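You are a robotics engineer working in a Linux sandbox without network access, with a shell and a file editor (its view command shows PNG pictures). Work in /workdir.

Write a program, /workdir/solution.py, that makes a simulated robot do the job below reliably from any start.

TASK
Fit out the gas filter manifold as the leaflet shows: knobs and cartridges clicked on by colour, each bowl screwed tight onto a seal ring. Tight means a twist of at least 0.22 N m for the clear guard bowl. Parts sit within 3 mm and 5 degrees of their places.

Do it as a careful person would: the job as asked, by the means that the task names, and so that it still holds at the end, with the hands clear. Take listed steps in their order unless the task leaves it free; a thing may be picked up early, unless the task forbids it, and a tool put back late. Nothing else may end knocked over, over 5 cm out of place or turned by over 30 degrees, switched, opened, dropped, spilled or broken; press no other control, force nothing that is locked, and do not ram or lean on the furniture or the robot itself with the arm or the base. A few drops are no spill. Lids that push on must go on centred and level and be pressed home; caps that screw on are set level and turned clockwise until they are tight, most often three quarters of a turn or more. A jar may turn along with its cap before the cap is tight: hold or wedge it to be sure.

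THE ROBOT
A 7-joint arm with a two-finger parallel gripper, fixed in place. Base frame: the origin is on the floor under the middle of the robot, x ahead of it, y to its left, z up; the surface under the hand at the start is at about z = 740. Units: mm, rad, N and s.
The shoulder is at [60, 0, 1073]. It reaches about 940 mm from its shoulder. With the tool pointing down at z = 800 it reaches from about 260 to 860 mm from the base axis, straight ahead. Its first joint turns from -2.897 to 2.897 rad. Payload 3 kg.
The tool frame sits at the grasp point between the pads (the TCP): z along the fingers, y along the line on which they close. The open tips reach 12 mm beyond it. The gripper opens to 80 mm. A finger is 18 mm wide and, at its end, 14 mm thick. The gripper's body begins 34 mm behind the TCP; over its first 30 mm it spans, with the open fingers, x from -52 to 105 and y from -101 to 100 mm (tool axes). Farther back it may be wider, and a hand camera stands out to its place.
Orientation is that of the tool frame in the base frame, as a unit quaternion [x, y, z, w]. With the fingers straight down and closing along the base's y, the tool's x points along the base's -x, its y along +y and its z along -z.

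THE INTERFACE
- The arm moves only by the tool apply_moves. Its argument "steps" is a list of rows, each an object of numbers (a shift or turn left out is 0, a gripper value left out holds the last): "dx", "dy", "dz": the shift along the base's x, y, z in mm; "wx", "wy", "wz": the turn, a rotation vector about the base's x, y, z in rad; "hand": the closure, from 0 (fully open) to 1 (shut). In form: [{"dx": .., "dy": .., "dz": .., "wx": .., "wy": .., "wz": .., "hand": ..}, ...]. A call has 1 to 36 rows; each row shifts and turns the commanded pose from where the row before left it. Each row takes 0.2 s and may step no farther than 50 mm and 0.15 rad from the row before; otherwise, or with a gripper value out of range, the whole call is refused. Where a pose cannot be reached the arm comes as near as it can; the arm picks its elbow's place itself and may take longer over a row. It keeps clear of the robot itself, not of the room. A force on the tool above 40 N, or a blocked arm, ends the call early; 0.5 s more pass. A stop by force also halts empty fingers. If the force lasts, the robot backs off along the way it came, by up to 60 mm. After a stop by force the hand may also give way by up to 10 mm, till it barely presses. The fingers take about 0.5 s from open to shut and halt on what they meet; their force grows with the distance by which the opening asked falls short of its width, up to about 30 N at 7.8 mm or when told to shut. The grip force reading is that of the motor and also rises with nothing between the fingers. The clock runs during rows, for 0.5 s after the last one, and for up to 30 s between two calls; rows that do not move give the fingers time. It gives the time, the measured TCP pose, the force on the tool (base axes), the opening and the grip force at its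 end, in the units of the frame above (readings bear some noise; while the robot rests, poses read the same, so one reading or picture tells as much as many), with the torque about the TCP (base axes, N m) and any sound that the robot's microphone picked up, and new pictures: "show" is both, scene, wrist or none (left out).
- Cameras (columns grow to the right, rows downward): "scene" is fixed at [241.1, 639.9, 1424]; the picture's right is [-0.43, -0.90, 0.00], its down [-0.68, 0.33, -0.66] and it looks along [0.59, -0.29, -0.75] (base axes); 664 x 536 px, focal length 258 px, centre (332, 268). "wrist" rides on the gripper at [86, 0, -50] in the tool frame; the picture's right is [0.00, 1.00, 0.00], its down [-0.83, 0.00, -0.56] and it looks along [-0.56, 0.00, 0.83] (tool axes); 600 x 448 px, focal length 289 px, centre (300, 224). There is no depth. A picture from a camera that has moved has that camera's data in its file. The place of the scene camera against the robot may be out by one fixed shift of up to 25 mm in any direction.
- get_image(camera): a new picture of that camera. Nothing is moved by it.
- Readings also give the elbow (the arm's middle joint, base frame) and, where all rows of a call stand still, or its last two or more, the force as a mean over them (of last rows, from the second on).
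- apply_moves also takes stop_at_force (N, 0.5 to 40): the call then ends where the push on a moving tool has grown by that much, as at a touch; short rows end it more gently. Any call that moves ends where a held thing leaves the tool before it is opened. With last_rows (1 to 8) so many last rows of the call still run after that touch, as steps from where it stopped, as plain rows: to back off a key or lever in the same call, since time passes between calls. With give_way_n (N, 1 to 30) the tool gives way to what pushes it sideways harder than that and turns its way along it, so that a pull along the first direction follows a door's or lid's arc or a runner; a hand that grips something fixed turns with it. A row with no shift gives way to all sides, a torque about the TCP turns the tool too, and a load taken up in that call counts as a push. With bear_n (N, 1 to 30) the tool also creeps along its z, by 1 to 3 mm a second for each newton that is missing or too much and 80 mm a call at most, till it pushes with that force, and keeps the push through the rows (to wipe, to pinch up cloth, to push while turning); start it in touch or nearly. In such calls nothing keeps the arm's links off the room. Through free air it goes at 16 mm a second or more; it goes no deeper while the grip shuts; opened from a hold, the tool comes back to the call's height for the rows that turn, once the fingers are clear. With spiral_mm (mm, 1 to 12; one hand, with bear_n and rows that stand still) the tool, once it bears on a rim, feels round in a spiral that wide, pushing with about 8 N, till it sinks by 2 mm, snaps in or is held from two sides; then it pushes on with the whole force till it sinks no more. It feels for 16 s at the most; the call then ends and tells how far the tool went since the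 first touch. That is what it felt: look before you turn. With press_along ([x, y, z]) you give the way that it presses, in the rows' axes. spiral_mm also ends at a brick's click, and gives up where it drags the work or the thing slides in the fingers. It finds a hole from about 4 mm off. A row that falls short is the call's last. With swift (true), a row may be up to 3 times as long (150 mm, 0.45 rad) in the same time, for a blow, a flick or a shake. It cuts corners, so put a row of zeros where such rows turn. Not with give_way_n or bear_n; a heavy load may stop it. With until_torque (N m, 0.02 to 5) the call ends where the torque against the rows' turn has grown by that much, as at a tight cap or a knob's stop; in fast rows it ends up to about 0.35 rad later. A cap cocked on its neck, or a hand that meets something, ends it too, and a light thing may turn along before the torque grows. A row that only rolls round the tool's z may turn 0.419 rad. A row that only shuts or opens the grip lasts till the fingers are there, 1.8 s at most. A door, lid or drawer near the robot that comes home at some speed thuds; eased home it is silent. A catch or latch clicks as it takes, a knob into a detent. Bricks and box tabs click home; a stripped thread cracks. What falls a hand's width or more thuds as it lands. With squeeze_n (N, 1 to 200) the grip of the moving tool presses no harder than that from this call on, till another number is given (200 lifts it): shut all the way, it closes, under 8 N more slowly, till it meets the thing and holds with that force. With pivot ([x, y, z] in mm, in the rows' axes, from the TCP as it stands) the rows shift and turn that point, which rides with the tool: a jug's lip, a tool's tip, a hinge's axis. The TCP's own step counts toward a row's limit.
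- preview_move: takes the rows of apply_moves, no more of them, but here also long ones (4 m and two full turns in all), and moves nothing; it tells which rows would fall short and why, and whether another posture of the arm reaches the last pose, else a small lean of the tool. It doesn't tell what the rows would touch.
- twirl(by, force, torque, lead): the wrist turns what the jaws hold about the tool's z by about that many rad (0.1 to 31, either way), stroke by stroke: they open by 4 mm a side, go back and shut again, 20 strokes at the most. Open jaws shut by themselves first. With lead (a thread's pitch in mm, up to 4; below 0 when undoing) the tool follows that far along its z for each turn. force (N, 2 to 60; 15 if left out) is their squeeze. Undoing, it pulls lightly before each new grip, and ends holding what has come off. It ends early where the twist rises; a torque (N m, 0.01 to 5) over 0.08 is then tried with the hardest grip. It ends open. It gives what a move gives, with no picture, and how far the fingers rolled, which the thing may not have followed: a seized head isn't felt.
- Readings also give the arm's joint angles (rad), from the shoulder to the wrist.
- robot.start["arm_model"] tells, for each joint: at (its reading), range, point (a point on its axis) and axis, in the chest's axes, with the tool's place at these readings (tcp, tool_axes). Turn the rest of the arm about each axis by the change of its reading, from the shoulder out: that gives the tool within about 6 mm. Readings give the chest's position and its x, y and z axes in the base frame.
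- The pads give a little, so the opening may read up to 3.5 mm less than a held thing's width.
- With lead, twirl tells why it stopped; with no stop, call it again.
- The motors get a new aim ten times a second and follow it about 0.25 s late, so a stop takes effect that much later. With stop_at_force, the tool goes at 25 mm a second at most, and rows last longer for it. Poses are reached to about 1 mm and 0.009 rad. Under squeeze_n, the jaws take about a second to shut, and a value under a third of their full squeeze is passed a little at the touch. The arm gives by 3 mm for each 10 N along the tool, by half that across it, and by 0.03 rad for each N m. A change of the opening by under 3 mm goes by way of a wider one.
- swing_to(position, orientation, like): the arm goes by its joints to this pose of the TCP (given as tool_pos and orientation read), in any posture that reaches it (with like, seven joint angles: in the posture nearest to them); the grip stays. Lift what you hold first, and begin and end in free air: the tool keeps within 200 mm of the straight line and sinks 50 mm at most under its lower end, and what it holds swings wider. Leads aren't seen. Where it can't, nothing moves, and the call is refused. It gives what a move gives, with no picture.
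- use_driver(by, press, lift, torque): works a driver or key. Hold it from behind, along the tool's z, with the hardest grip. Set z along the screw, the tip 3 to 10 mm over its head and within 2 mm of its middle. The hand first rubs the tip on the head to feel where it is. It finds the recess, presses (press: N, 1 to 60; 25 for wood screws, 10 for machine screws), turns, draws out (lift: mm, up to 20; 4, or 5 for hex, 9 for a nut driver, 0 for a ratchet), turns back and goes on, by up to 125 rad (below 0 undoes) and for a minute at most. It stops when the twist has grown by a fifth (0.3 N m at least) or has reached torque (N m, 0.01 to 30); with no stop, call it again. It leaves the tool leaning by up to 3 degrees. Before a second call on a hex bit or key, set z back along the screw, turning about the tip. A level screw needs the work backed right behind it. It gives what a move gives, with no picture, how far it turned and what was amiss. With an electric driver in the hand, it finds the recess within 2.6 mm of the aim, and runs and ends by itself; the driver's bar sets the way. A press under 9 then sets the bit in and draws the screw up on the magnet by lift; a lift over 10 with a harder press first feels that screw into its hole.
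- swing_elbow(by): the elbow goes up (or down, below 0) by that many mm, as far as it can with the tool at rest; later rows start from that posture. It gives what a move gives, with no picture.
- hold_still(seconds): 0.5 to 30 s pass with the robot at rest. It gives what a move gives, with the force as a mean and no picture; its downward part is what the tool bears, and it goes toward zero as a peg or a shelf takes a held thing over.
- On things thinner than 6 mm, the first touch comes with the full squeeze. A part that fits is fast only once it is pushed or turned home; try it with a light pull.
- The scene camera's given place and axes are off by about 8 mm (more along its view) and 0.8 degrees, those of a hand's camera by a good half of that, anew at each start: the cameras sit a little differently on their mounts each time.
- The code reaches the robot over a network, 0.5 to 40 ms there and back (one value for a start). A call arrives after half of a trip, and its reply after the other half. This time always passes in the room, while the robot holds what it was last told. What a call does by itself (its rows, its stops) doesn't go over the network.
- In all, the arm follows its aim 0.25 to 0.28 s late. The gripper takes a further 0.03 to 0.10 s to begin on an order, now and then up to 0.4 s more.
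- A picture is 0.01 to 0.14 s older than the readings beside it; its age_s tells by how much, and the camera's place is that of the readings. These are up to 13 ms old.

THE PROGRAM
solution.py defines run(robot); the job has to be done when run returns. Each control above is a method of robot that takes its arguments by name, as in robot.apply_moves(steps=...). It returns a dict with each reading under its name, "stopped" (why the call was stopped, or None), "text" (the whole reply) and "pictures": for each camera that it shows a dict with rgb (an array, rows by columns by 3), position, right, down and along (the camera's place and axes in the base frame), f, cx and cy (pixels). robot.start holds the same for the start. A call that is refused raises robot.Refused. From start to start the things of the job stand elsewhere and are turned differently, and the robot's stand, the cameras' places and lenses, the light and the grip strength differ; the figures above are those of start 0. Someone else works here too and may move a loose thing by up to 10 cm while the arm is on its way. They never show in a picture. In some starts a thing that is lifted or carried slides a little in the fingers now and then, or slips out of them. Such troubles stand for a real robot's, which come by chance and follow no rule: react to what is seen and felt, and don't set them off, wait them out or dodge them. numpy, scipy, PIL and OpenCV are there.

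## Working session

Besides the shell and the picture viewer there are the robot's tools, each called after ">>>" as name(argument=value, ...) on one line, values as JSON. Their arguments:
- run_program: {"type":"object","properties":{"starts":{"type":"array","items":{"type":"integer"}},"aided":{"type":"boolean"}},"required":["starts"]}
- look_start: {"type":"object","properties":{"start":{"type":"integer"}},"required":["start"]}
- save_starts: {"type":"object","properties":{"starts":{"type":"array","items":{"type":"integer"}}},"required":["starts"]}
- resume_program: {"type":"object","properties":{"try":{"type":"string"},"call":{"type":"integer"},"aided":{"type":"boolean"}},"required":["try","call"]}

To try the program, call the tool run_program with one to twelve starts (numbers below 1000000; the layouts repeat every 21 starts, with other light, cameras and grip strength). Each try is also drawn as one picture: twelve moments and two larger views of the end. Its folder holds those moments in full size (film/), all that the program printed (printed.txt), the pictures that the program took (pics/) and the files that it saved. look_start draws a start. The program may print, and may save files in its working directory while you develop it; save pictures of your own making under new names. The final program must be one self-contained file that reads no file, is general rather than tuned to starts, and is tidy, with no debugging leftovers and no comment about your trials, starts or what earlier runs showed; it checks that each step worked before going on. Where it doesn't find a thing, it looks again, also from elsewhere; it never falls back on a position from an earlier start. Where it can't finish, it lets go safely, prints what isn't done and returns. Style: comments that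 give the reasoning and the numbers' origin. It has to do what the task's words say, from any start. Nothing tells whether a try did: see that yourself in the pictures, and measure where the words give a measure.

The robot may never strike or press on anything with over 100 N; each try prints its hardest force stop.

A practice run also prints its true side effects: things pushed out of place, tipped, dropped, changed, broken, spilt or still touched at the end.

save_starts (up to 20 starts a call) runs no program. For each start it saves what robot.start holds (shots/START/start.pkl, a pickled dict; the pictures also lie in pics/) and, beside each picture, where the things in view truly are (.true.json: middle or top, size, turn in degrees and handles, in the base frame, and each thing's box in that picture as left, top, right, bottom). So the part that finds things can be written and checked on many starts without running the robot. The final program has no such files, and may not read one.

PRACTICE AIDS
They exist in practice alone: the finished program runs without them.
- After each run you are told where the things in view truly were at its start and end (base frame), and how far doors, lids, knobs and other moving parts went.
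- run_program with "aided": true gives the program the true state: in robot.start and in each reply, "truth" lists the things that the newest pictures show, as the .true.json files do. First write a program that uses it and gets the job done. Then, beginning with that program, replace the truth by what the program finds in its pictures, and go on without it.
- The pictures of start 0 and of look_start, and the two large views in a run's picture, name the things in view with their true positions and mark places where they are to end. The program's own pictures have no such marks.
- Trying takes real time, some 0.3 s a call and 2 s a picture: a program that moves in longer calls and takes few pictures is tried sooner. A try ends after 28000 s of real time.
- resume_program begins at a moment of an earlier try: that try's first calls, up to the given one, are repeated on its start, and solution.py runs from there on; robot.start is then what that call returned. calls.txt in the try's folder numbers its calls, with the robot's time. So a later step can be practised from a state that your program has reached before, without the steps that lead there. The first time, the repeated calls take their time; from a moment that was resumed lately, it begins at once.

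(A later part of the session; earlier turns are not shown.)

```bash
cd /workdir; cat > show_truth.py <<'E'
import json,sys,pickle
for s in map(int,sys.argv[1:]):
    d=pickle.load(open(f'shots/{s}/start.pkl','rb'))
    print('--',s,d['tool_pos'],d['orientation'],d['pictures']['scene']['position'],d['pictures']['scene']['along'], d['pictures']['scene']['f'],d['pictures']['wrist']['f'], d['chest position'])
    th=json.load(open(f'shots/{s}/pics/000_scene.true.json'))['things']
    for t in sorted(th,key=lambda t:t['name'].split()[-1]):
        print('  ',t['name'].ljust(24),t['centre'],t['size'],t['yaw'],t['tilt'],t['foot_top_z'])
E
python3 show_truth.py $(seq 0 21)
```

```text
-- 0 [391.3, 77.6, 1090.2] [0.0, 1.0, 0.0, 0.0] [ 241.1  639.9 1424. ] [ 0.593  -0.2852 -0.753 ] 258.2 288.8 [0.0, 0.0, 1073.1]
   cartridge board          [570.0, -50.0, 749.0] [220.0, 170.0, 19.0] -90.0 0 [740.0, 759.0]
   clear guard bowl         [606.0, 707.0, 799.0] [45.0, 45.0, 119.0] 143.0 0 [740.0, 859.0]
   clear guard bowl         [649.0, 627.0, 809.0] [45.0, 45.0, 119.0] -49.0 0 [750.0, 869.0]
   clear guard bowl         [599.0, 388.0, 786.0] [45.0, 45.0, 119.0] 174.0 89 [759.0, 813.0]
   blue oil cartridge       [702.0, -105.0, 787.0] [26.0, 26.0, 95.0] -155.0 0 [740.0, 835.0]
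   orange water cartridge   [647.0, -175.0, 787.0] [26.0, 26.0, 95.0] -163.0 0 [740.0, 835.0]
   green oxygen cartridge   [720.0, 2.0, 753.0] [26.0, 26.0, 95.0] 84.0 90 [737.0, 768.0]
   blue valve knob          [567.0, -37.0, 758.0] [25.0, 25.0, 17.0] -105.0 0 [750.0, 767.0]
   orange valve knob        [532.0, 24.0, 758.0] [25.0, 25.0, 17.0] -90.0 0 [750.0, 767.0]
   green valve knob         [552.0, -199.0, 748.0] [25.0, 25.0, 17.0] -77.0 0 [740.0, 757.0]
   filter manifold          [610.0, 260.0, 764.0] [310.0, 115.0, 48.0] -90.0 0 [740.0, 788.0]
   black seal ring          [533.0, 643.0, 760.0] [43.0, 43.0, 4.0] -89.0 0 [758.0, 762.0]
   black seal ring          [535.0, 569.0, 760.0] [43.0, 43.0, 4.0] -89.0 0 [758.0, 762.0]
   black seal ring          [537.0, 495.0, 760.0] [43.0, 43.0, 4.0] -89.0 0 [758.0, 762.0]
-- 1 [473.7, -122.4, 1005.6] [0.0, 1.0, 0.0, 0.0] [  53.8 -617.8 1276.3] [ 0.1083  0.908  -0.4047] 263.9 288.8 [-0.2, 0.0, 1073.0]
   cartridge board          [520.0, -100.0, 749.0] [220.0, 170.0, 19.0] -90.0 0 [740.0, 759.0]
   clear guard bowl         [545.0, 571.0, 809.0] [45.0, 45.0, 119.0] 23.0 0 [750.0, 869.0]
   clear guard bowl         [635.0, 466.0, 799.0] [45.0, 45.0, 119.0] 5.0 0 [740.0, 859.0]
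   clear guard bowl         [545.0, 440.0, 809.0] [45.0, 45.0, 119.0] -93.0 0 [750.0, 869.0]
   blue oil cartridge       [528.0, -75.0, 797.0] [26.0, 26.0, 95.0] 35.0 0 [750.0, 845.0]
   orange water cartridge   [528.0, -246.0, 787.0] [26.0, 26.0, 95.0] 114.0 0 [740.0, 835.0]
   green oxygen cartridge   [665.0, -58.0, 787.0] [26.0, 26.0, 95.0] -44.0 0 [740.0, 835.0]
   blue valve knob          [482.0, -100.0, 758.0] [25.0, 25.0, 17.0] -90.0 0 [750.0, 767.0]
   orange valve knob        [478.0, 4.0, 758.0] [25.0, 25.0, 17.0] 25.0 0 [750.0, 767.0]
   green valve knob         [440.0, -156.0, 758.0] [25.0, 25.0, 17.0] -173.0 0 [750.0, 767.0]
   filter manifold          [560.0, 210.0, 764.0] [310.0, 115.0, 48.0] -90.0 0 [740.0, 788.0]
-- 2 [427.1, 92.6, 987.6] [0.0, 1.0, 0.0, 0.0] [ 230.9  627.7 1265.3] [ 0.3063 -0.628  -0.7154] 273.8 288.8 [-0.0, 0.1, 1073.1]
   cartridge board          [465.0, -141.0, 749.0] [220.0, 170.0, 19.0] -98.0 0 [740.0, 759.0]
   clear guard bowl         [631.0, 533.0, 799.0] [45.0, 45.0, 119.0] 157.0 0 [740.0, 859.0]
   clear guard bowl         [655.0, 434.0, 799.0] [45.0, 45.0, 119.0] -24.0 0 [740.0, 859.0]
   clear guard bowl         [566.0, 396.0, 809.0] [45.0, 45.0, 119.0] -90.0 0 [750.0, 869.0]
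   blue oil cartridge       [644.0, -194.0, 787.0] [26.0, 26.0, 95.0] -88.0 0 [740.0, 835.0]
   orange water cartridge   [635.0, -240.0, 787.0] [26.0, 26.0, 95.0] -116.0 0 [740.0, 835.0]
   green oxygen cartridge   [641.0, -85.0, 787.0] [26.0, 26.0, 95.0] -102.0 0 [740.0, 835.0]
   blue valve knob          [440.0, -143.0, 758.0] [25.0, 25.0, 17.0] 92.0 0 [750.0, 767.0]
   orange valve knob        [433.0, -88.0, 758.0] [25.0, 25.0, 17.0] -143.0 0 [750.0, 767.0]
   green valve knob         [504.0, -320.0, 748.0] [25.0, 25.0, 17.0] 167.0 0 [740.0, 757.0]
   filter manifold          [560.0, 160.0, 764.0] [310.0, 115.0, 48.0] -90.0 0 [740.0, 788.0]
   black seal ring          [482.0, 544.0, 760.0] [43.0, 43.0, 4.0] -90.0 0 [758.0, 762.0]
   black seal ring          [482.0, 470.0, 760.0] [43.0, 43.0, 4.0] -90.0 0 [758.0, 762.0]
   black seal ring          [482.0, 396.0, 760.0] [43.0, 43.0, 4.0] -90.0 0 [758.0, 762.0]
-- 3 [469.3, 198.8, 1049.8] [0.0, 1.0, 0.0, 0.0] [ 236.1  482.8 1264.1] [ 0.4531 -0.4839 -0.7487] 250.9 288.8 [-0.1, -0.1, 1073.0]
   bowl board               [520.0, 470.0, 751.0] [220.0, 170.0, 22.0] -90.0 0 [740.0, 762.0]
   clear guard bowl         [658.0, 547.0, 799.0] [45.0, 45.0, 119.0] -5.0 0 [740.0, 859.0]
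   clear guard bowl         [683.0, 490.0, 761.0] [45.0, 45.0, 119.0] -88.0 91 [729.0, 794.0]
   clear guard bowl         [602.0, 408.0, 809.0] [45.0, 45.0, 119.0] -94.0 0 [750.0, 869.0]
   blue oil cartridge       [628.0, -112.0, 787.0] [26.0, 26.0, 95.0] 97.0 0 [740.0, 835.0]
   orange water cartridge   [545.0, -182.0, 797.0] [26.0, 26.0, 95.0] -73.0 0 [750.0, 845.0]
   green oxygen cartridge   [569.0, -49.0, 797.0] [26.0, 26.0, 95.0] 160.0 0 [750.0, 845.0]
   blue valve knob          [486.0, -128.0, 758.0] [25.0, 25.0, 17.0] 77.0 0 [750.0, 767.0]
   orange valve knob        [425.0, -88.0, 754.0] [25.0, 25.0, 17.0] 155.0 31 [738.0, 769.0]
   green valve knob         [518.0, -291.0, 748.0] [25.0, 25.0, 17.0] 167.0 0 [740.0, 757.0]
   filter manifold          [560.0, 160.0, 764.0] [310.0, 115.0, 48.0] -90.0 0 [740.0, 788.0]
   black seal ring          [482.0, 544.0, 760.0] [43.0, 43.0, 4.0] -90.0 0 [758.0, 762.0]
   black seal ring          [482.0, 470.0, 760.0] [43.0, 43.0, 4.0] -90.0 0 [758.0, 762.0]
   black seal ring          [482.0, 396.0, 760.0] [43.0, 43.0, 4.0] -90.0 0 [758.0, 762.0]
-- 4 [339.9, -346.5, 1041.3] [0.0, 1.0, 0.0, 0.0] [ 405.7 -495.1 1256. ] [ 0.1605  0.1364 -0.9776] 222.5 288.8 [-0.0, 0.0, 1073.1]
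   cartridge board          [297.0, -509.0, 749.0] [220.0, 170.0, 19.0] -135.0 0 [740.0, 759.0]
   clear guard bowl         [924.0, -99.0, 762.0] [45.0, 45.0, 119.0] 47.0 91 [733.0, 790.0]
   clear guard bowl         [772.0, -104.0, 809.0] [45.0, 45.0, 119.0] -158.0 0 [750.0, 869.0]
   clear guard bowl         [709.0, -156.0, 809.0] [45.0, 45.0, 119.0] 140.0 0 [750.0, 869.0]
   blue oil cartridge       [404.0, -611.0, 753.0] [26.0, 26.0, 95.0] 46.0 90 [740.0, 766.0]
   orange water cartridge   [227.0, -629.0, 787.0] [26.0, 26.0, 95.0] -10.0 0 [740.0, 835.0]
   green oxygen cartridge   [354.0, -482.0, 797.0] [26.0, 26.0, 95.0] 153.0 0 [750.0, 845.0]
   blue valve knob          [279.0, -499.0, 758.0] [25.0, 25.0, 17.0] -119.0 0 [750.0, 767.0]
   orange valve knob        [281.0, -410.0, 758.0] [25.0, 25.0, 17.0] 131.0 0 [750.0, 767.0]
   green valve knob         [148.0, -508.0, 748.0] [25.0, 25.0, 17.0] 148.0 0 [740.0, 757.0]
   filter manifold          [544.0, -318.0, 764.0] [310.0, 115.0, 48.0] -135.0 0 [740.0, 788.0]
   black seal ring          [756.0, 28.0, 760.0] [43.0, 43.0, 4.0] -130.0 0 [758.0, 762.0]
   black seal ring          [708.0, -28.0, 760.0] [43.0, 43.0, 4.0] -130.0 0 [758.0, 762.0]
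   black seal ring          [660.0, -85.0, 760.0] [43.0, 43.0, 4.0] -130.0 0 [758.0, 762.0]
-- 5 [475.7, 96.6, 1050.7] [0.0, 1.0, 0.0, 0.0] [ 395.4 -619.9 1432.6] [-0.1285  0.8509 -0.5094] 324.0 288.8 [-0.1, -0.1, 1073.1]
   cartridge board          [526.0, 267.0, 749.0] [220.0, 170.0, 19.0] -50.0 0 [740.0, 759.0]
   clear guard bowl         [-12.0, 812.0, 761.0] [45.0, 45.0, 119.0] -129.0 91 [734.0, 789.0]
   clear guard bowl         [179.0, 825.0, 799.0] [45.0, 45.0, 119.0] 105.0 0 [740.0, 859.0]
   clear guard bowl         [234.0, 747.0, 799.0] [45.0, 45.0, 119.0] -108.0 0 [740.0, 859.0]
   blue oil cartridge       [641.0, 341.0, 787.0] [26.0, 26.0, 95.0] -107.0 0 [740.0, 835.0]
   orange water cartridge   [698.0, 310.0, 787.0] [26.0, 26.0, 95.0] 11.0 0 [740.0, 835.0]
   green oxygen cartridge   [582.0, 414.0, 753.0] [26.0, 26.0, 95.0] 133.0 90 [736.0, 770.0]
   blue valve knob          [488.0, 213.0, 758.0] [25.0, 25.0, 17.0] -23.0 0 [750.0, 767.0]
   orange valve knob        [429.0, 225.0, 748.0] [25.0, 25.0, 17.0] 114.0 0 [740.0, 757.0]
   green valve knob         [651.0, 123.0, 748.0] [25.0, 25.0, 17.0] 132.0 0 [740.0, 757.0]
-- 6 [400.8, 118.5, 1022.4] [0.0, 1.0, 0.0, 0.0] [  74.2  640.5 1266.5] [ 0.6813 -0.2674 -0.6814] 255.2 288.8 [0.1, -0.1, 1073.0]
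   cartridge board          [570.0, -50.0, 749.0] [220.0, 170.0, 19.0] -90.0 0 [740.0, 759.0]
   clear guard bowl         [689.0, 607.0, 799.0] [45.0, 45.0, 119.0] 149.0 0 [740.0, 859.0]
   clear guard bowl         [604.0, 577.0, 809.0] [45.0, 45.0, 119.0] -86.0 0 [750.0, 869.0]
   clear guard bowl         [683.0, 476.0, 799.0] [45.0, 45.0, 119.0] -131.0 0 [740.0, 859.0]
   blue oil cartridge       [610.0, -32.0, 797.0] [26.0, 26.0, 95.0] -59.0 0 [750.0, 845.0]
   orange water cartridge   [600.0, -220.0, 787.0] [26.0, 26.0, 95.0] -59.0 0 [740.0, 835.0]
   green oxygen cartridge   [682.0, -2.0, 787.0] [26.0, 26.0, 95.0] 43.0 0 [740.0, 835.0]
   blue valve knob          [532.0, -50.0, 758.0] [25.0, 25.0, 17.0] -90.0 0 [750.0, 767.0]
   orange valve knob        [465.0, 28.0, 752.0] [25.0, 25.0, 17.0] -89.0 90 [738.0, 767.0]
   green valve knob         [564.0, -118.0, 758.0] [25.0, 25.0, 17.0] 83.0 0 [750.0, 767.0]
   filter manifold          [610.0, 260.0, 764.0] [310.0, 115.0, 48.0] -90.0 0 [740.0, 788.0]
   black seal ring          [516.0, 646.0, 760.0] [43.0, 43.0, 4.0] -86.0 0 [758.0, 762.0]
   black seal ring          [521.0, 572.0, 760.0] [43.0, 43.0, 4.0] -86.0 0 [758.0, 762.0]
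   black seal ring          [526.0, 498.0, 760.0] [43.0, 43.0, 4.0] -86.0 0 [758.0, 762.0]
-- 7 [397.4, -279.0, 997.7] [-0.001, 1.0, 0.0, 0.0] [  68.6  626.3 1271.8] [ 0.5229 -0.666  -0.532 ] 322.3 288.8 [0.1, 0.0, 1072.9]
   cartridge board          [570.0, -100.0, 749.0] [220.0, 170.0, 19.0] -90.0 0 [740.0, 759.0]
   clear guard bowl         [697.0, 638.0, 799.0] [45.0, 45.0, 119.0] -115.0 0 [740.0, 859.0]
   clear guard bowl         [694.0, 568.0, 799.0] [45.0, 45.0, 119.0] 99.0 0 [740.0, 859.0]
   clear guard bowl         [670.0, 437.0, 799.0] [45.0, 45.0, 119.0] -173.0 0 [740.0, 859.0]
   blue oil cartridge       [603.0, -73.0, 797.0] [26.0, 26.0, 95.0] 134.0 0 [750.0, 845.0]
   orange water cartridge   [616.0, -206.0, 797.0] [26.0, 26.0, 95.0] -33.0 0 [750.0, 845.0]
   green oxygen cartridge   [603.0, 3.0, 797.0] [26.0, 26.0, 95.0] -66.0 0 [750.0, 845.0]
   blue valve knob          [446.0, -91.0, 748.0] [25.0, 25.0, 17.0] 105.0 0 [740.0, 757.0]
   orange valve knob        [476.0, -25.0, 754.0] [25.0, 25.0, 17.0] -162.0 36 [738.0, 770.0]
   green valve knob         [462.0, -202.0, 748.0] [25.0, 25.0, 17.0] 67.0 0 [740.0, 757.0]
   black seal ring          [527.0, 577.0, 760.0] [43.0, 43.0, 4.0] -94.0 0 [758.0, 762.0]
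   black seal ring          [522.0, 503.0, 760.0] [43.0, 43.0, 4.0] -94.0 0 [758.0, 762.0]
   black seal ring          [518.0, 429.0, 760.0] [43.0, 43.0, 4.0] -94.0 0 [758.0, 762.0]
-- 8 [236.6, 341.2, 1018.4] [0.0, 1.0, 0.0, 0.0] [ 392.9  497.3 1416. ] [-0.1989 -0.0739 -0.9772] 300.0 288.8 [0.1, -0.0, 1073.1]
   cartridge board          [544.0, 262.0, 749.0] [220.0, 170.0, 19.0] -45.0 0 [740.0, 759.0]
   bowl board               [123.0, 680.0, 751.0] [220.0, 170.0, 22.0] -47.0 0 [740.0, 762.0]
   clear guard bowl         [90.0, 783.0, 809.0] [45.0, 45.0, 119.0] 43.0 0 [750.0, 869.0]
   clear guard bowl         [191.0, 795.0, 799.0] [45.0, 45.0, 119.0] 145.0 0 [740.0, 859.0]
   clear guard bowl         [194.0, 653.0, 809.0] [45.0, 45.0, 119.0] 27.0 0 [750.0, 869.0]
   blue oil cartridge       [621.0, 280.0, 797.0] [26.0, 26.0, 95.0] 149.0 0 [750.0, 845.0]
   orange water cartridge   [691.0, 275.0, 787.0] [26.0, 26.0, 95.0] -105.0 0 [740.0, 835.0]
   green oxygen cartridge   [522.0, 474.0, 753.0] [26.0, 26.0, 95.0] -39.0 90 [735.0, 771.0]
   blue valve knob          [530.0, 238.0, 758.0] [25.0, 25.0, 17.0] 73.0 0 [750.0, 767.0]
   orange valve knob        [403.0, 267.0, 753.0] [25.0, 25.0, 17.0] 151.0 31 [738.0, 769.0]
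   green valve knob         [595.0, 140.0, 748.0] [25.0, 25.0, 17.0] -149.0 0 [740.0, 757.0]
   filter manifold          [354.0, 509.0, 764.0] [310.0, 115.0, 48.0] -45.0 0 [740.0, 788.0]
   black seal ring          [45.0, 707.0, 760.0] [43.0, 43.0, 4.0] -47.0 0 [758.0, 762.0]
   black seal ring          [95.0, 653.0, 760.0] [43.0, 43.0, 4.0] -47.0 0 [758.0, 762.0]
   black seal ring          [146.0, 600.0, 760.0] [43.0, 43.0, 4.0] -47.0 0 [758.0, 762.0]
-- 9 [392.7, 256.2, 1006.0] [0.0, 1.0, 0.0, 0.0] [  62.9 -621.5 1273.9] [ 0.364   0.8034 -0.4712] 294.6 288.8 [-0.1, 0.1, 1072.9]
   bowl board               [569.0, 530.0, 751.0] [220.0, 170.0, 22.0] -90.0 0 [740.0, 762.0]
   clear guard bowl         [674.0, 666.0, 799.0] [45.0, 45.0, 119.0] 47.0 0 [740.0, 859.0]
   clear guard bowl         [685.0, 511.0, 799.0] [45.0, 45.0, 119.0] 79.0 0 [740.0, 859.0]
   clear guard bowl         [618.0, 488.0, 809.0] [45.0, 45.0, 119.0] -96.0 0 [750.0, 869.0]
   blue oil cartridge       [640.0, -98.0, 797.0] [26.0, 26.0, 95.0] -3.0 0 [750.0, 845.0]
   orange water cartridge   [625.0, -234.0, 787.0] [26.0, 26.0, 95.0] 137.0 0 [740.0, 835.0]
   green oxygen cartridge   [648.0, -45.0, 797.0] [26.0, 26.0, 95.0] -79.0 0 [750.0, 845.0]
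   blue valve knob          [490.0, -122.0, 758.0] [25.0, 25.0, 17.0] -92.0 0 [750.0, 767.0]
   orange valve knob        [474.0, -24.0, 753.0] [25.0, 25.0, 17.0] 49.0 31 [737.0, 770.0]
   green valve knob         [571.0, -236.0, 748.0] [25.0, 25.0, 17.0] -66.0 0 [740.0, 757.0]
   filter manifold          [610.0, 210.0, 764.0] [310.0, 115.0, 48.0] -90.0 0 [740.0, 788.0]
   black seal ring          [531.0, 604.0, 760.0] [43.0, 43.0, 4.0] -90.0 0 [758.0, 762.0]
   black seal ring          [531.0, 530.0, 760.0] [43.0, 43.0, 4.0] -90.0 0 [758.0, 762.0]
   black seal ring          [531.0, 456.0, 760.0] [43.0, 43.0, 4.0] -90.0 0 [758.0, 762.0]
-- 10 [108.7, 490.4, 1068.9] [0.0, 1.0, 0.0, 0.0] [ 395.6  638.5 1417.4] [-0.1231 -0.3246 -0.9378] 318.2 288.8 [0.1, 0.1, 1073.0]
   bowl board               [167.0, 746.0, 751.0] [220.0, 170.0, 22.0] -39.0 0 [740.0, 762.0]
   clear guard bowl         [116.0, 855.0, 809.0] [45.0, 45.0, 119.0] 33.0 0 [750.0, 869.0]
   clear guard bowl         [285.0, 828.0, 799.0] [45.0, 45.0, 119.0] 32.0 0 [740.0, 859.0]
   clear guard bowl         [363.0, 762.0, 761.0] [45.0, 45.0, 119.0] -75.0 91 [729.0, 794.0]
   blue oil cartridge       [648.0, 332.0, 797.0] [26.0, 26.0, 95.0] -42.0 0 [750.0, 845.0]
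   orange water cartridge   [725.0, 298.0, 797.0] [26.0, 26.0, 95.0] -17.0 0 [750.0, 845.0]
   green oxygen cartridge   [594.0, 388.0, 797.0] [26.0, 26.0, 95.0] -33.0 0 [750.0, 845.0]
   blue valve knob          [595.0, 248.0, 754.0] [25.0, 25.0, 17.0] 150.0 31 [739.0, 768.0]
   orange valve knob        [543.0, 322.0, 758.0] [25.0, 25.0, 17.0] -68.0 0 [750.0, 767.0]
   green valve knob         [661.0, 218.0, 758.0] [25.0, 25.0, 17.0] -143.0 0 [750.0, 767.0]
   black seal ring          [85.0, 764.0, 760.0] [43.0, 43.0, 4.0] -39.0 0 [758.0, 762.0]
   black seal ring          [142.0, 717.0, 760.0] [43.0, 43.0, 4.0] -39.0 0 [758.0, 762.0]
   black seal ring          [200.0, 670.0, 760.0] [43.0, 43.0, 4.0] -39.0 0 [758.0, 762.0]
-- 11 [419.5, 120.7, 1013.5] [0.0, 1.0, 0.0, 0.0] [ 228.5 -474.1 1268. ] [ 0.2373  0.7313 -0.6394] 320.3 288.8 [-0.4, -0.1, 1073.2]
< truncated lines 159-165 >
...787.0] [26.0, 26.0, 95.0] 143.0 0 [740.0, 835.0]
   blue valve knob          [467.0, -140.0, 752.0] [25.0, 25.0, 17.0] -95.0 90 [738.0, 767.0]
   orange valve knob        [553.0, -84.0, 758.0] [25.0, 25.0, 17.0] -122.0 0 [750.0, 767.0]
   green valve knob         [483.0, -284.0, 748.0] [25.0, 25.0, 17.0] -162.0 0 [740.0, 757.0]
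   filter manifold          [610.0, 160.0, 764.0] [310.0, 115.0, 48.0] -90.0 0 [740.0, 788.0]
   black seal ring          [528.0, 536.0, 760.0] [43.0, 43.0, 4.0] -91.0 0 [758.0, 762.0]
   black seal ring          [527.0, 462.0, 760.0] [43.0, 43.0, 4.0] -91.0 0 [758.0, 762.0]
   black seal ring          [526.0, 388.0, 760.0] [43.0, 43.0, 4.0] -91.0 0 [758.0, 762.0]
-- 12 [436.0, 212.9, 1007.0] [0.0, 1.0, 0.0, 0.0] [ 217.5 -465.8 1441.8] [-0.0694  0.9658 -0.2499] 315.1 288.8 [0.0, -0.1, 1073.0]
   cartridge board          [515.0, 302.0, 749.0] [220.0, 170.0, 19.0] -37.0 0 [740.0, 759.0]
   clear guard bowl         [95.0, 827.0, 809.0] [45.0, 45.0, 119.0] 88.0 0 [750.0, 869.0]
   clear guard bowl         [188.0, 839.0, 762.0] [45.0, 45.0, 119.0] -43.0 91 [731.0, 792.0]
   clear guard bowl         [224.0, 740.0, 799.0] [45.0, 45.0, 119.0] 120.0 0 [740.0, 859.0]
   blue oil cartridge       [560.0, 339.0, 797.0] [26.0, 26.0, 95.0] 22.0 0 [750.0, 845.0]
   orange water cartridge   [683.0, 246.0, 787.0] [26.0, 26.0, 95.0] 129.0 0 [740.0, 835.0]
   green oxygen cartridge   [461.0, 365.0, 797.0] [26.0, 26.0, 95.0] -51.0 0 [750.0, 845.0]
   blue valve knob          [498.0, 302.0, 758.0] [25.0, 25.0, 17.0] -97.0 0 [750.0, 767.0]
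   orange valve knob        [433.0, 316.0, 758.0] [25.0, 25.0, 17.0] -37.0 0 [750.0, 767.0]
   green valve knob         [593.0, 234.0, 758.0] [25.0, 25.0, 17.0] 35.0 0 [750.0, 767.0]
   filter manifold          [318.0, 544.0, 764.0] [310.0, 115.0, 48.0] -45.0 0 [740.0, 788.0]
   black seal ring          [96.0, 656.0, 760.0] [43.0, 43.0, 4.0] -45.0 0 [758.0, 762.0]
-- 13 [347.1, 439.0, 1035.7] [0.0, 1.0, 0.0, 0.0] [  74.7 -488.5 1428. ] [ 0.6959  0.325  -0.6404] 250.2 288.8 [0.1, 0.0, 1072.8]
   bowl board               [520.0, 580.0, 751.0] [220.0, 170.0, 22.0] -98.0 0 [740.0, 762.0]
   clear guard bowl         [533.0, 718.0, 799.0] [45.0, 45.0, 119.0] -167.0 0 [740.0, 859.0]
   clear guard bowl         [626.0, 558.0, 799.0] [45.0, 45.0, 119.0] 107.0 0 [740.0, 859.0]
   clear guard bowl         [541.0, 513.0, 809.0] [45.0, 45.0, 119.0] 12.0 0 [750.0, 869.0]
   blue oil cartridge       [586.0, -24.0, 797.0] [26.0, 26.0, 95.0] 134.0 0 [750.0, 845.0]
   orange water cartridge   [608.0, -216.0, 753.0] [26.0, 26.0, 95.0] -176.0 90 [735.0, 771.0]
   green oxygen cartridge   [534.0, 55.0, 797.0] [26.0, 26.0, 95.0] 76.0 0 [750.0, 845.0]
   blue valve knob          [483.0, -23.0, 758.0] [25.0, 25.0, 17.0] 110.0 0 [750.0, 767.0]
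   orange valve knob        [391.0, 36.0, 748.0] [25.0, 25.0, 17.0] 98.0 0 [740.0, 757.0]
   green valve knob         [530.0, -169.0, 753.0] [25.0, 25.0, 17.0] 173.0 31 [739.0, 768.0]
   filter manifold          [560.0, 260.0, 764.0] [310.0, 115.0, 48.0] -90.0 0 [740.0, 788.0]
   black seal ring          [493.0, 659.0, 760.0] [43.0, 43.0, 4.0] -98.0 0 [758.0, 762.0]
   black seal ring          [483.0, 586.0, 760.0] [43.0, 43.0, 4.0] -98.0 0 [758.0, 762.0]
   black seal ring          [473.0, 512.0, 760.0] [43.0, 43.0, 4.0] -98.0 0 [758.0, 762.0]
-- 14 [352.0, 323.5, 1066.4] [0.0, 1.0, 0.0, 0.0] [ 396.2  497.8 1415.5] [-0.108  -0.0635 -0.9921] 295.3 288.8 [0.0, 0.1, 1073.0]
   cartridge board          [584.0, 204.0, 749.0] [220.0, 170.0, 19.0] -47.0 0 [740.0, 759.0]
   clear guard bowl         [158.0, 820.0, 799.0] [45.0, 45.0, 119.0] 9.0 0 [740.0, 859.0]
   clear guard bowl         [230.0, 720.0, 799.0] [45.0, 45.0, 119.0] -67.0 0 [740.0, 859.0]
   clear guard bowl         [228.0, 609.0, 809.0] [45.0, 45.0, 119.0] -172.0 0 [750.0, 869.0]
   blue oil cartridge       [648.0, 311.0, 787.0] [26.0, 26.0, 95.0] -13.0 0 [740.0, 835.0]
   orange water cartridge   [700.0, 174.0, 797.0] [26.0, 26.0, 95.0] -60.0 0 [750.0, 845.0]
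   green oxygen cartridge   [535.0, 279.0, 797.0] [26.0, 26.0, 95.0] -86.0 0 [750.0, 845.0]
   blue valve knob          [567.0, 195.0, 758.0] [25.0, 25.0, 17.0] 107.0 0 [750.0, 767.0]
   orange valve knob        [478.0, 171.0, 748.0] [25.0, 25.0, 17.0] -26.0 0 [740.0, 757.0]
   green valve knob         [569.0, 107.0, 758.0] [25.0, 25.0, 17.0] -155.0 0 [750.0, 767.0]
   filter manifold          [389.0, 474.0, 764.0] [310.0, 115.0, 48.0] -45.0 0 [740.0, 788.0]
   black seal ring          [68.0, 666.0, 760.0] [43.0, 43.0, 4.0] -44.0 0 [758.0, 762.0]
   black seal ring          [121.0, 614.0, 760.0] [43.0, 43.0, 4.0] -44.0 0 [758.0, 762.0]
   black seal ring          [174.0, 562.0, 760.0] [43.0, 43.0, 4.0] -44.0 0 [758.0, 762.0]
-- 15 [63.5, 410.8, 996.8] [0.0, 1.0, 0.0, 0.0] [ 397.1  640.5 1416.6] [-0.0813 -0.2685 -0.9598] 249.5 288.8 [-0.1, -0.0, 1073.2]
   bowl board               [154.0, 690.0, 751.0] [220.0, 170.0, 22.0] -44.0 0 [740.0, 762.0]
   clear guard bowl         [153.0, 857.0, 799.0] [45.0, 45.0, 119.0] 162.0 0 [740.0, 859.0]
   clear guard bowl         [265.0, 806.0, 761.0] [45.0, 45.0, 119.0] 129.0 91 [734.0, 789.0]
   clear guard bowl         [254.0, 642.0, 809.0] [45.0, 45.0, 119.0] 121.0 0 [750.0, 869.0]
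   blue oil cartridge       [660.0, 273.0, 797.0] [26.0, 26.0, 95.0] -128.0 0 [750.0, 845.0]
   orange water cartridge   [760.0, 183.0, 787.0] [26.0, 26.0, 95.0] 64.0 0 [740.0, 835.0]
   green oxygen cartridge   [543.0, 335.0, 797.0] [26.0, 26.0, 95.0] 46.0 0 [750.0, 845.0]
   blue valve knob          [548.0, 194.0, 754.0] [25.0, 25.0, 17.0] -27.0 32 [738.0, 769.0]
   orange valve knob        [493.0, 221.0, 752.0] [25.0, 25.0, 17.0] -37.0 90 [738.0, 767.0]
   green valve knob         [663.0, 161.0, 758.0] [25.0, 25.0, 17.0] 59.0 0 [750.0, 767.0]
   filter manifold          [424.0, 509.0, 764.0] [310.0, 115.0, 48.0] -45.0 0 [740.0, 788.0]
   black seal ring          [75.0, 715.0, 760.0] [43.0, 43.0, 4.0] -44.0 0 [758.0, 762.0]
   black seal ring          [128.0, 663.0, 760.0] [43.0, 43.0, 4.0] -44.0 0 [758.0, 762.0]
   black seal ring          [180.0, 611.0, 760.0] [43.0, 43.0, 4.0] -44.0 0 [758.0, 762.0]
-- 16 [404.7, 228.0, 1073.7] [0.0, 1.0, 0.0, 0.0] [  75.6  634.8 1271.4] [ 0.7216 -0.4267 -0.5451] 290.3 288.8 [-0.1, -0.0, 1073.1]
   clear guard bowl         [716.0, 557.0, 799.0] [45.0, 45.0, 119.0] -157.0 0 [740.0, 859.0]
   clear guard bowl         [686.0, 490.0, 799.0] [45.0, 45.0, 119.0] -172.0 0 [740.0, 859.0]
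   clear guard bowl         [607.0, 460.0, 809.0] [45.0, 45.0, 119.0] -84.0 0 [750.0, 869.0]
   blue oil cartridge       [708.0, -90.0, 787.0] [26.0, 26.0, 95.0] 52.0 0 [740.0, 835.0]
   orange water cartridge   [688.0, -214.0, 787.0] [26.0, 26.0, 95.0] -36.0 0 [740.0, 835.0]
   green oxygen cartridge   [701.0, 5.0, 787.0] [26.0, 26.0, 95.0] -103.0 0 [740.0, 835.0]
   blue valve knob          [549.0, -56.0, 758.0] [25.0, 25.0, 17.0] 78.0 0 [750.0, 767.0]
   orange valve knob        [483.0, -2.0, 758.0] [25.0, 25.0, 17.0] 131.0 0 [750.0, 767.0]
   green valve knob         [520.0, -199.0, 758.0] [25.0, 25.0, 17.0] 65.0 0 [750.0, 767.0]
   filter manifold          [610.0, 210.0, 764.0] [310.0, 115.0, 48.0] -90.0 0 [740.0, 788.0]
   black seal ring          [508.0, 598.0, 760.0] [43.0, 43.0, 4.0] -84.0 0 [758.0, 762.0]
   black seal ring          [515.0, 524.0, 760.0] [43.0, 43.0, 4.0] -84.0 0 [758.0, 762.0]
   black seal ring          [523.0, 451.0, 760.0] [43.0, 43.0, 4.0] -84.0 0 [758.0, 762.0]
-- 17 [286.1, 403.9, 1042.3] [0.0, 1.0, 0.0, 0.0] [ 389.9  638.2 1258.8] [-0.2844 -0.3338 -0.8987] 236.6 288.8 [0.1, -0.1, 1073.0]
   bowl board               [139.0, 668.0, 751.0] [220.0, 170.0, 22.0] -43.0 0 [740.0, 762.0]
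   clear guard bowl         [66.0, 784.0, 799.0] [45.0, 45.0, 119.0] -77.0 0 [740.0, 859.0]
   clear guard bowl         [214.0, 826.0, 761.0] [45.0, 45.0, 119.0] 140.0 91 [734.0, 789.0]
   clear guard bowl         [259.0, 744.0, 799.0] [45.0, 45.0, 119.0] 56.0 0 [740.0, 859.0]
   blue oil cartridge       [675.0, 258.0, 797.0] [26.0, 26.0, 95.0] 169.0 0 [750.0, 845.0]
   orange water cartridge   [685.0, 186.0, 797.0] [26.0, 26.0, 95.0] -154.0 0 [750.0, 845.0]
   green oxygen cartridge   [578.0, 286.0, 797.0] [26.0, 26.0, 95.0] 143.0 0 [750.0, 845.0]
   blue valve knob          [489.0, 157.0, 748.0] [25.0, 25.0, 17.0] -34.0 0 [740.0, 757.0]
   orange valve knob        [448.0, 211.0, 748.0] [25.0, 25.0, 17.0] 127.0 0 [740.0, 757.0]
   green valve knob         [661.0, 81.0, 748.0] [25.0, 25.0, 17.0] -70.0 0 [740.0, 757.0]
   filter manifold          [389.0, 474.0, 764.0] [310.0, 115.0, 48.0] -45.0 0 [740.0, 788.0]
   black seal ring          [60.0, 691.0, 760.0] [43.0, 43.0, 4.0] -43.0 0 [758.0, 762.0]
   black seal ring          [113.0, 640.0, 760.0] [43.0, 43.0, 4.0] -43.0 0 [758.0, 762.0]
   black seal ring          [167.0, 590.0, 760.0] [43.0, 43.0, 4.0] -43.0 0 [758.0, 762.0]
-- 18 [457.0, 269.8, 1008.7] [0.0, 1.0, 0.0, 0.0] [  73.  -639.1 1426. ] [ 0.6485  0.3078 -0.6962] 265.1 288.8 [-0.1, 0.0, 1072.9]
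   bowl board               [520.0, 570.0, 751.0] [220.0, 170.0, 22.0] -90.0 0 [740.0, 762.0]
   cartridge board          [491.0, -35.0, 749.0] [220.0, 170.0, 19.0] -80.0 0 [740.0, 759.0]
   clear guard bowl         [651.0, 692.0, 799.0] [45.0, 45.0, 119.0] -128.0 0 [740.0, 859.0]
   clear guard bowl         [632.0, 617.0, 799.0] [45.0, 45.0, 119.0] 58.0 0 [740.0, 859.0]
   clear guard bowl         [658.0, 489.0, 799.0] [45.0, 45.0, 119.0] 94.0 0 [740.0, 859.0]
   blue oil cartridge       [536.0, -28.0, 797.0] [26.0, 26.0, 95.0] -80.0 0 [750.0, 845.0]
   orange water cartridge   [659.0, -72.0, 787.0] [26.0, 26.0, 95.0] 144.0 0 [740.0, 835.0]
   green oxygen cartridge   [659.0, -14.0, 787.0] [26.0, 26.0, 95.0] -5.0 0 [740.0, 835.0]
   blue valve knob          [453.0, -42.0, 758.0] [25.0, 25.0, 17.0] -80.0 0 [750.0, 767.0]
   orange valve knob        [439.0, 2.0, 758.0] [25.0, 25.0, 17.0] 155.0 0 [750.0, 767.0]
   green valve knob         [544.0, -190.0, 748.0] [25.0, 25.0, 17.0] 106.0 0 [740.0, 757.0]
   filter manifold          [560.0, 260.0, 764.0] [310.0, 115.0, 48.0] -90.0 0 [740.0, 788.0]
   black seal ring          [482.0, 644.0, 760.0] [43.0, 43.0, 4.0] -90.0 0 [758.0, 762.0]
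   black seal ring          [482.0, 570.0, 760.0] [43.0, 43.0, 4.0] -90.0 0 [758.0, 762.0]
   black seal ring          [482.0, 496.0, 760.0] [43.0, 43.0, 4.0] -90.0 0 [758.0, 762.0]
-- 19 [401.2, 272.6, 1045.5] [0.0, 1.0, 0.0, 0.0] [  64.7  503.4 1258.6] [ 0.4129  0.0982 -0.9055] 222.5 288.8 [0.1, -0.0, 1073.1]
   cartridge board          [491.0, 270.0, 749.0] [220.0, 170.0, 19.0] -50.0 0 [740.0, 759.0]
   clear guard bowl         [146.0, 844.0, 799.0] [45.0, 45.0, 119.0] -172.0 0 [740.0, 859.0]
   clear guard bowl         [90.0, 745.0, 809.0] [45.0, 45.0, 119.0] 139.0 0 [750.0, 869.0]
   clear guard bowl         [250.0, 778.0, 761.0] [45.0, 45.0, 119.0] -47.0 91 [729.0, 794.0]
   blue oil cartridge       [597.0, 361.0, 753.0] [26.0, 26.0, 95.0] 133.0 90 [735.0, 771.0]
   orange water cartridge   [667.0, 231.0, 787.0] [26.0, 26.0, 95.0] 46.0 0 [740.0, 835.0]
   green oxygen cartridge   [554.0, 433.0, 787.0] [26.0, 26.0, 95.0] -123.0 0 [740.0, 835.0]
   blue valve knob          [482.0, 312.0, 758.0] [25.0, 25.0, 17.0] 10.0 0 [750.0, 767.0]
   orange valve knob        [394.0, 294.0, 758.0] [25.0, 25.0, 17.0] -15.0 0 [750.0, 767.0]
   green valve knob         [480.0, 193.0, 758.0] [25.0, 25.0, 17.0] 115.0 0 [750.0, 767.0]
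   filter manifold          [318.0, 544.0, 764.0] [310.0, 115.0, 48.0] -45.0 0 [740.0, 788.0]
   black seal ring          [-13.0, 759.0, 760.0] [43.0, 43.0, 4.0] -44.0 0 [758.0, 762.0]
   black seal ring          [40.0, 707.0, 760.0] [43.0, 43.0, 4.0] -44.0 0 [758.0, 762.0]
   black seal ring          [93.0, 655.0, 760.0] [43.0, 43.0, 4.0] -44.0 0 [758.0, 762.0]
-- 20 [470.3, 223.0, 1048.0] [0.0, 1.0, 0.0, 0.0] [ 244.6 -630.  1434.7] [ 0.6932  0.5639 -0.4489] 247.7 288.8 [-0.1, -0.0, 1072.9]
   bowl board               [555.0, 540.0, 751.0] [220.0, 170.0, 22.0] -79.0 0 [740.0, 762.0]
   cartridge board          [566.0, -96.0, 749.0] [220.0, 170.0, 19.0] -92.0 0 [740.0, 759.0]
   clear guard bowl         [708.0, 615.0, 799.0] [45.0, 45.0, 119.0] -44.0 0 [740.0, 859.0]
   clear guard bowl         [588.0, 527.0, 809.0] [45.0, 45.0, 119.0] 162.0 0 [750.0, 869.0]
   clear guard bowl         [712.0, 398.0, 799.0] [45.0, 45.0, 119.0] -178.0 0 [740.0, 859.0]
   blue oil cartridge       [686.0, -71.0, 787.0] [26.0, 26.0, 95.0] 149.0 0 [740.0, 835.0]
   orange water cartridge   [692.0, -140.0, 787.0] [26.0, 26.0, 95.0] -166.0 0 [740.0, 835.0]
   green oxygen cartridge   [669.0, -5.0, 787.0] [26.0, 26.0, 95.0] -6.0 0 [740.0, 835.0]
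   blue valve knob          [593.0, -77.0, 758.0] [25.0, 25.0, 17.0] 66.0 0 [750.0, 767.0]
   orange valve knob        [552.0, -30.0, 758.0] [25.0, 25.0, 17.0] 56.0 0 [750.0, 767.0]
   green valve knob         [583.0, -242.0, 748.0] [25.0, 25.0, 17.0] 109.0 0 [740.0, 757.0]
   filter manifold          [610.0, 210.0, 764.0] [310.0, 115.0, 48.0] -90.0 0 [740.0, 788.0]
   black seal ring          [504.0, 605.0, 760.0] [43.0, 43.0, 4.0] -79.0 0 [758.0, 762.0]
   black seal ring          [518.0, 533.0, 760.0] [43.0, 43.0, 4.0] -79.0 0 [758.0, 762.0]
   black seal ring          [532.0, 460.0, 760.0] [43.0, 43.0, 4.0] -79.0 0 [758.0, 762.0]
-- 21 [486.0, -7.1, 1032.1] [0.0, 1.0, 0.0, 0.0] [  75.2  631.3 1274.3] [ 0.7129 -0.5259 -0.4639] 278.1 288.8 [0.1, -0.1, 1073.0]
   cartridge board          [570.0, -50.0, 749.0] [220.0, 170.0, 19.0] -90.0 0 [740.0, 759.0]
   clear guard bowl         [607.0, 707.0, 799.0] [45.0, 45.0, 119.0] 143.0 0 [740.0, 859.0]
   clear guard bowl         [650.0, 626.0, 809.0] [45.0, 45.0, 119.0] -49.0 0 [750.0, 869.0]
   clear guard bowl         [599.0, 388.0, 786.0] [45.0, 45.0, 119.0] 174.0 89 [759.0, 813.0]
   blue oil cartridge       [702.0, -105.0, 787.0] [26.0, 26.0, 95.0] -155.0 0 [740.0, 835.0]
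   orange water cartridge   [647.0, -175.0, 787.0] [26.0, 26.0, 95.0] -163.0 0 [740.0, 835.0]
   green oxygen cartridge   [720.0, 1.0, 753.0] [26.0, 26.0, 95.0] 84.0 90 [737.0, 768.0]
   blue valve knob          [567.0, -37.0, 758.0] [25.0, 25.0, 17.0] -105.0 0 [750.0, 767.0]
   orange valve knob        [532.0, 24.0, 758.0] [25.0, 25.0, 17.0] -90.0 0 [750.0, 767.0]
   green valve knob         [552.0, -199.0, 748.0] [25.0, 25.0, 17.0] -78.0 0 [740.0, 757.0]
   gas filter leaflet       [885.0, 63.0, 873.0] [420.0, 193.0, 265.0] -100.0 0 [740.0, 1005.0]
   filter manifold          [610.0, 260.0, 764.0] [310.0, 115.0, 48.0] -90.0 0 [740.0, 788.0]
   black seal ring          [533.0, 642.0, 760.0] [43.0, 43.0, 4.0] -89.0 0 [758.0, 762.0]
   black seal ring          [535.0, 568.0, 760.0] [43.0, 43.0, 4.0] -89.0 0 [758.0, 762.0]
   black seal ring          [537.0, 494.0, 760.0] [43.0, 43.0, 4.0] -89.0 0 [758.0, 762.0]
```

>>> look_start(start=4)

```text
t: 0.0
tool_pos: [339.9, -346.5, 1041.3]
orientation: [0.0, 1.0, 0.0, 0.0]
contact_force: [0.2, -0.1, -0.4]
ft_torque: [-0.01, -0.04, 0.02]
gripper_width: 80.0
gripper_force: 0.0
joint angles: [0.187, -0.522, -1.011, 2.424, -0.501, 1.07, -0.501]
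elbow: [-44.5, -89.0, 1368.3]
chest position: [-0.0, 0.0, 1073.1]
chest axes: [[1.0, 0.0, 0.0], [0.0, 1.0, 0.0], [0.0, 0.0, 1.0]]
pictures: runs/003_start4/pics/000_scene.png, runs/003_start4/pics/000_wrist.png
```

```bash
cd /workdir; mkdir -p v; python3 -c "
from PIL import Image
ims=[Image.open(f'shots/{s}/pics/000_wrist.png') for s in range(21)]
for k in range(4):
    W=Image.new('RGB',(1800,896))
    for i,im in enumerate(ims[k*6:k*6+6]): W.paste(im,((i%3)*600,(i//3)*448))
    W.save(f'v/w{k}.png')
ims=[Image.open(f'shots/{s}/pics/000_scene.png') for s in range(21)]
print([i.size for i in ims])
for k in range(4):
    W=Image.new('RGB',(1992,1072))
    for i,im in enumerate(ims[k*6:k*6+6]): W.paste(im,((i%3)*664,(i//3)*536))
    W.save(f'v/s{k}.png')
"
```

```text
[(664, 536), (664, 536), (664, 536), (664, 536), (664, 536), (664, 536), (664, 536), (664, 536), (664, 536), (664, 536), (664, 536), (664, 536), (664, 536), (664, 536), (664, 536), (664, 536), (664, 536), (664, 536), (664, 536), (664, 536), (664, 536)]
```

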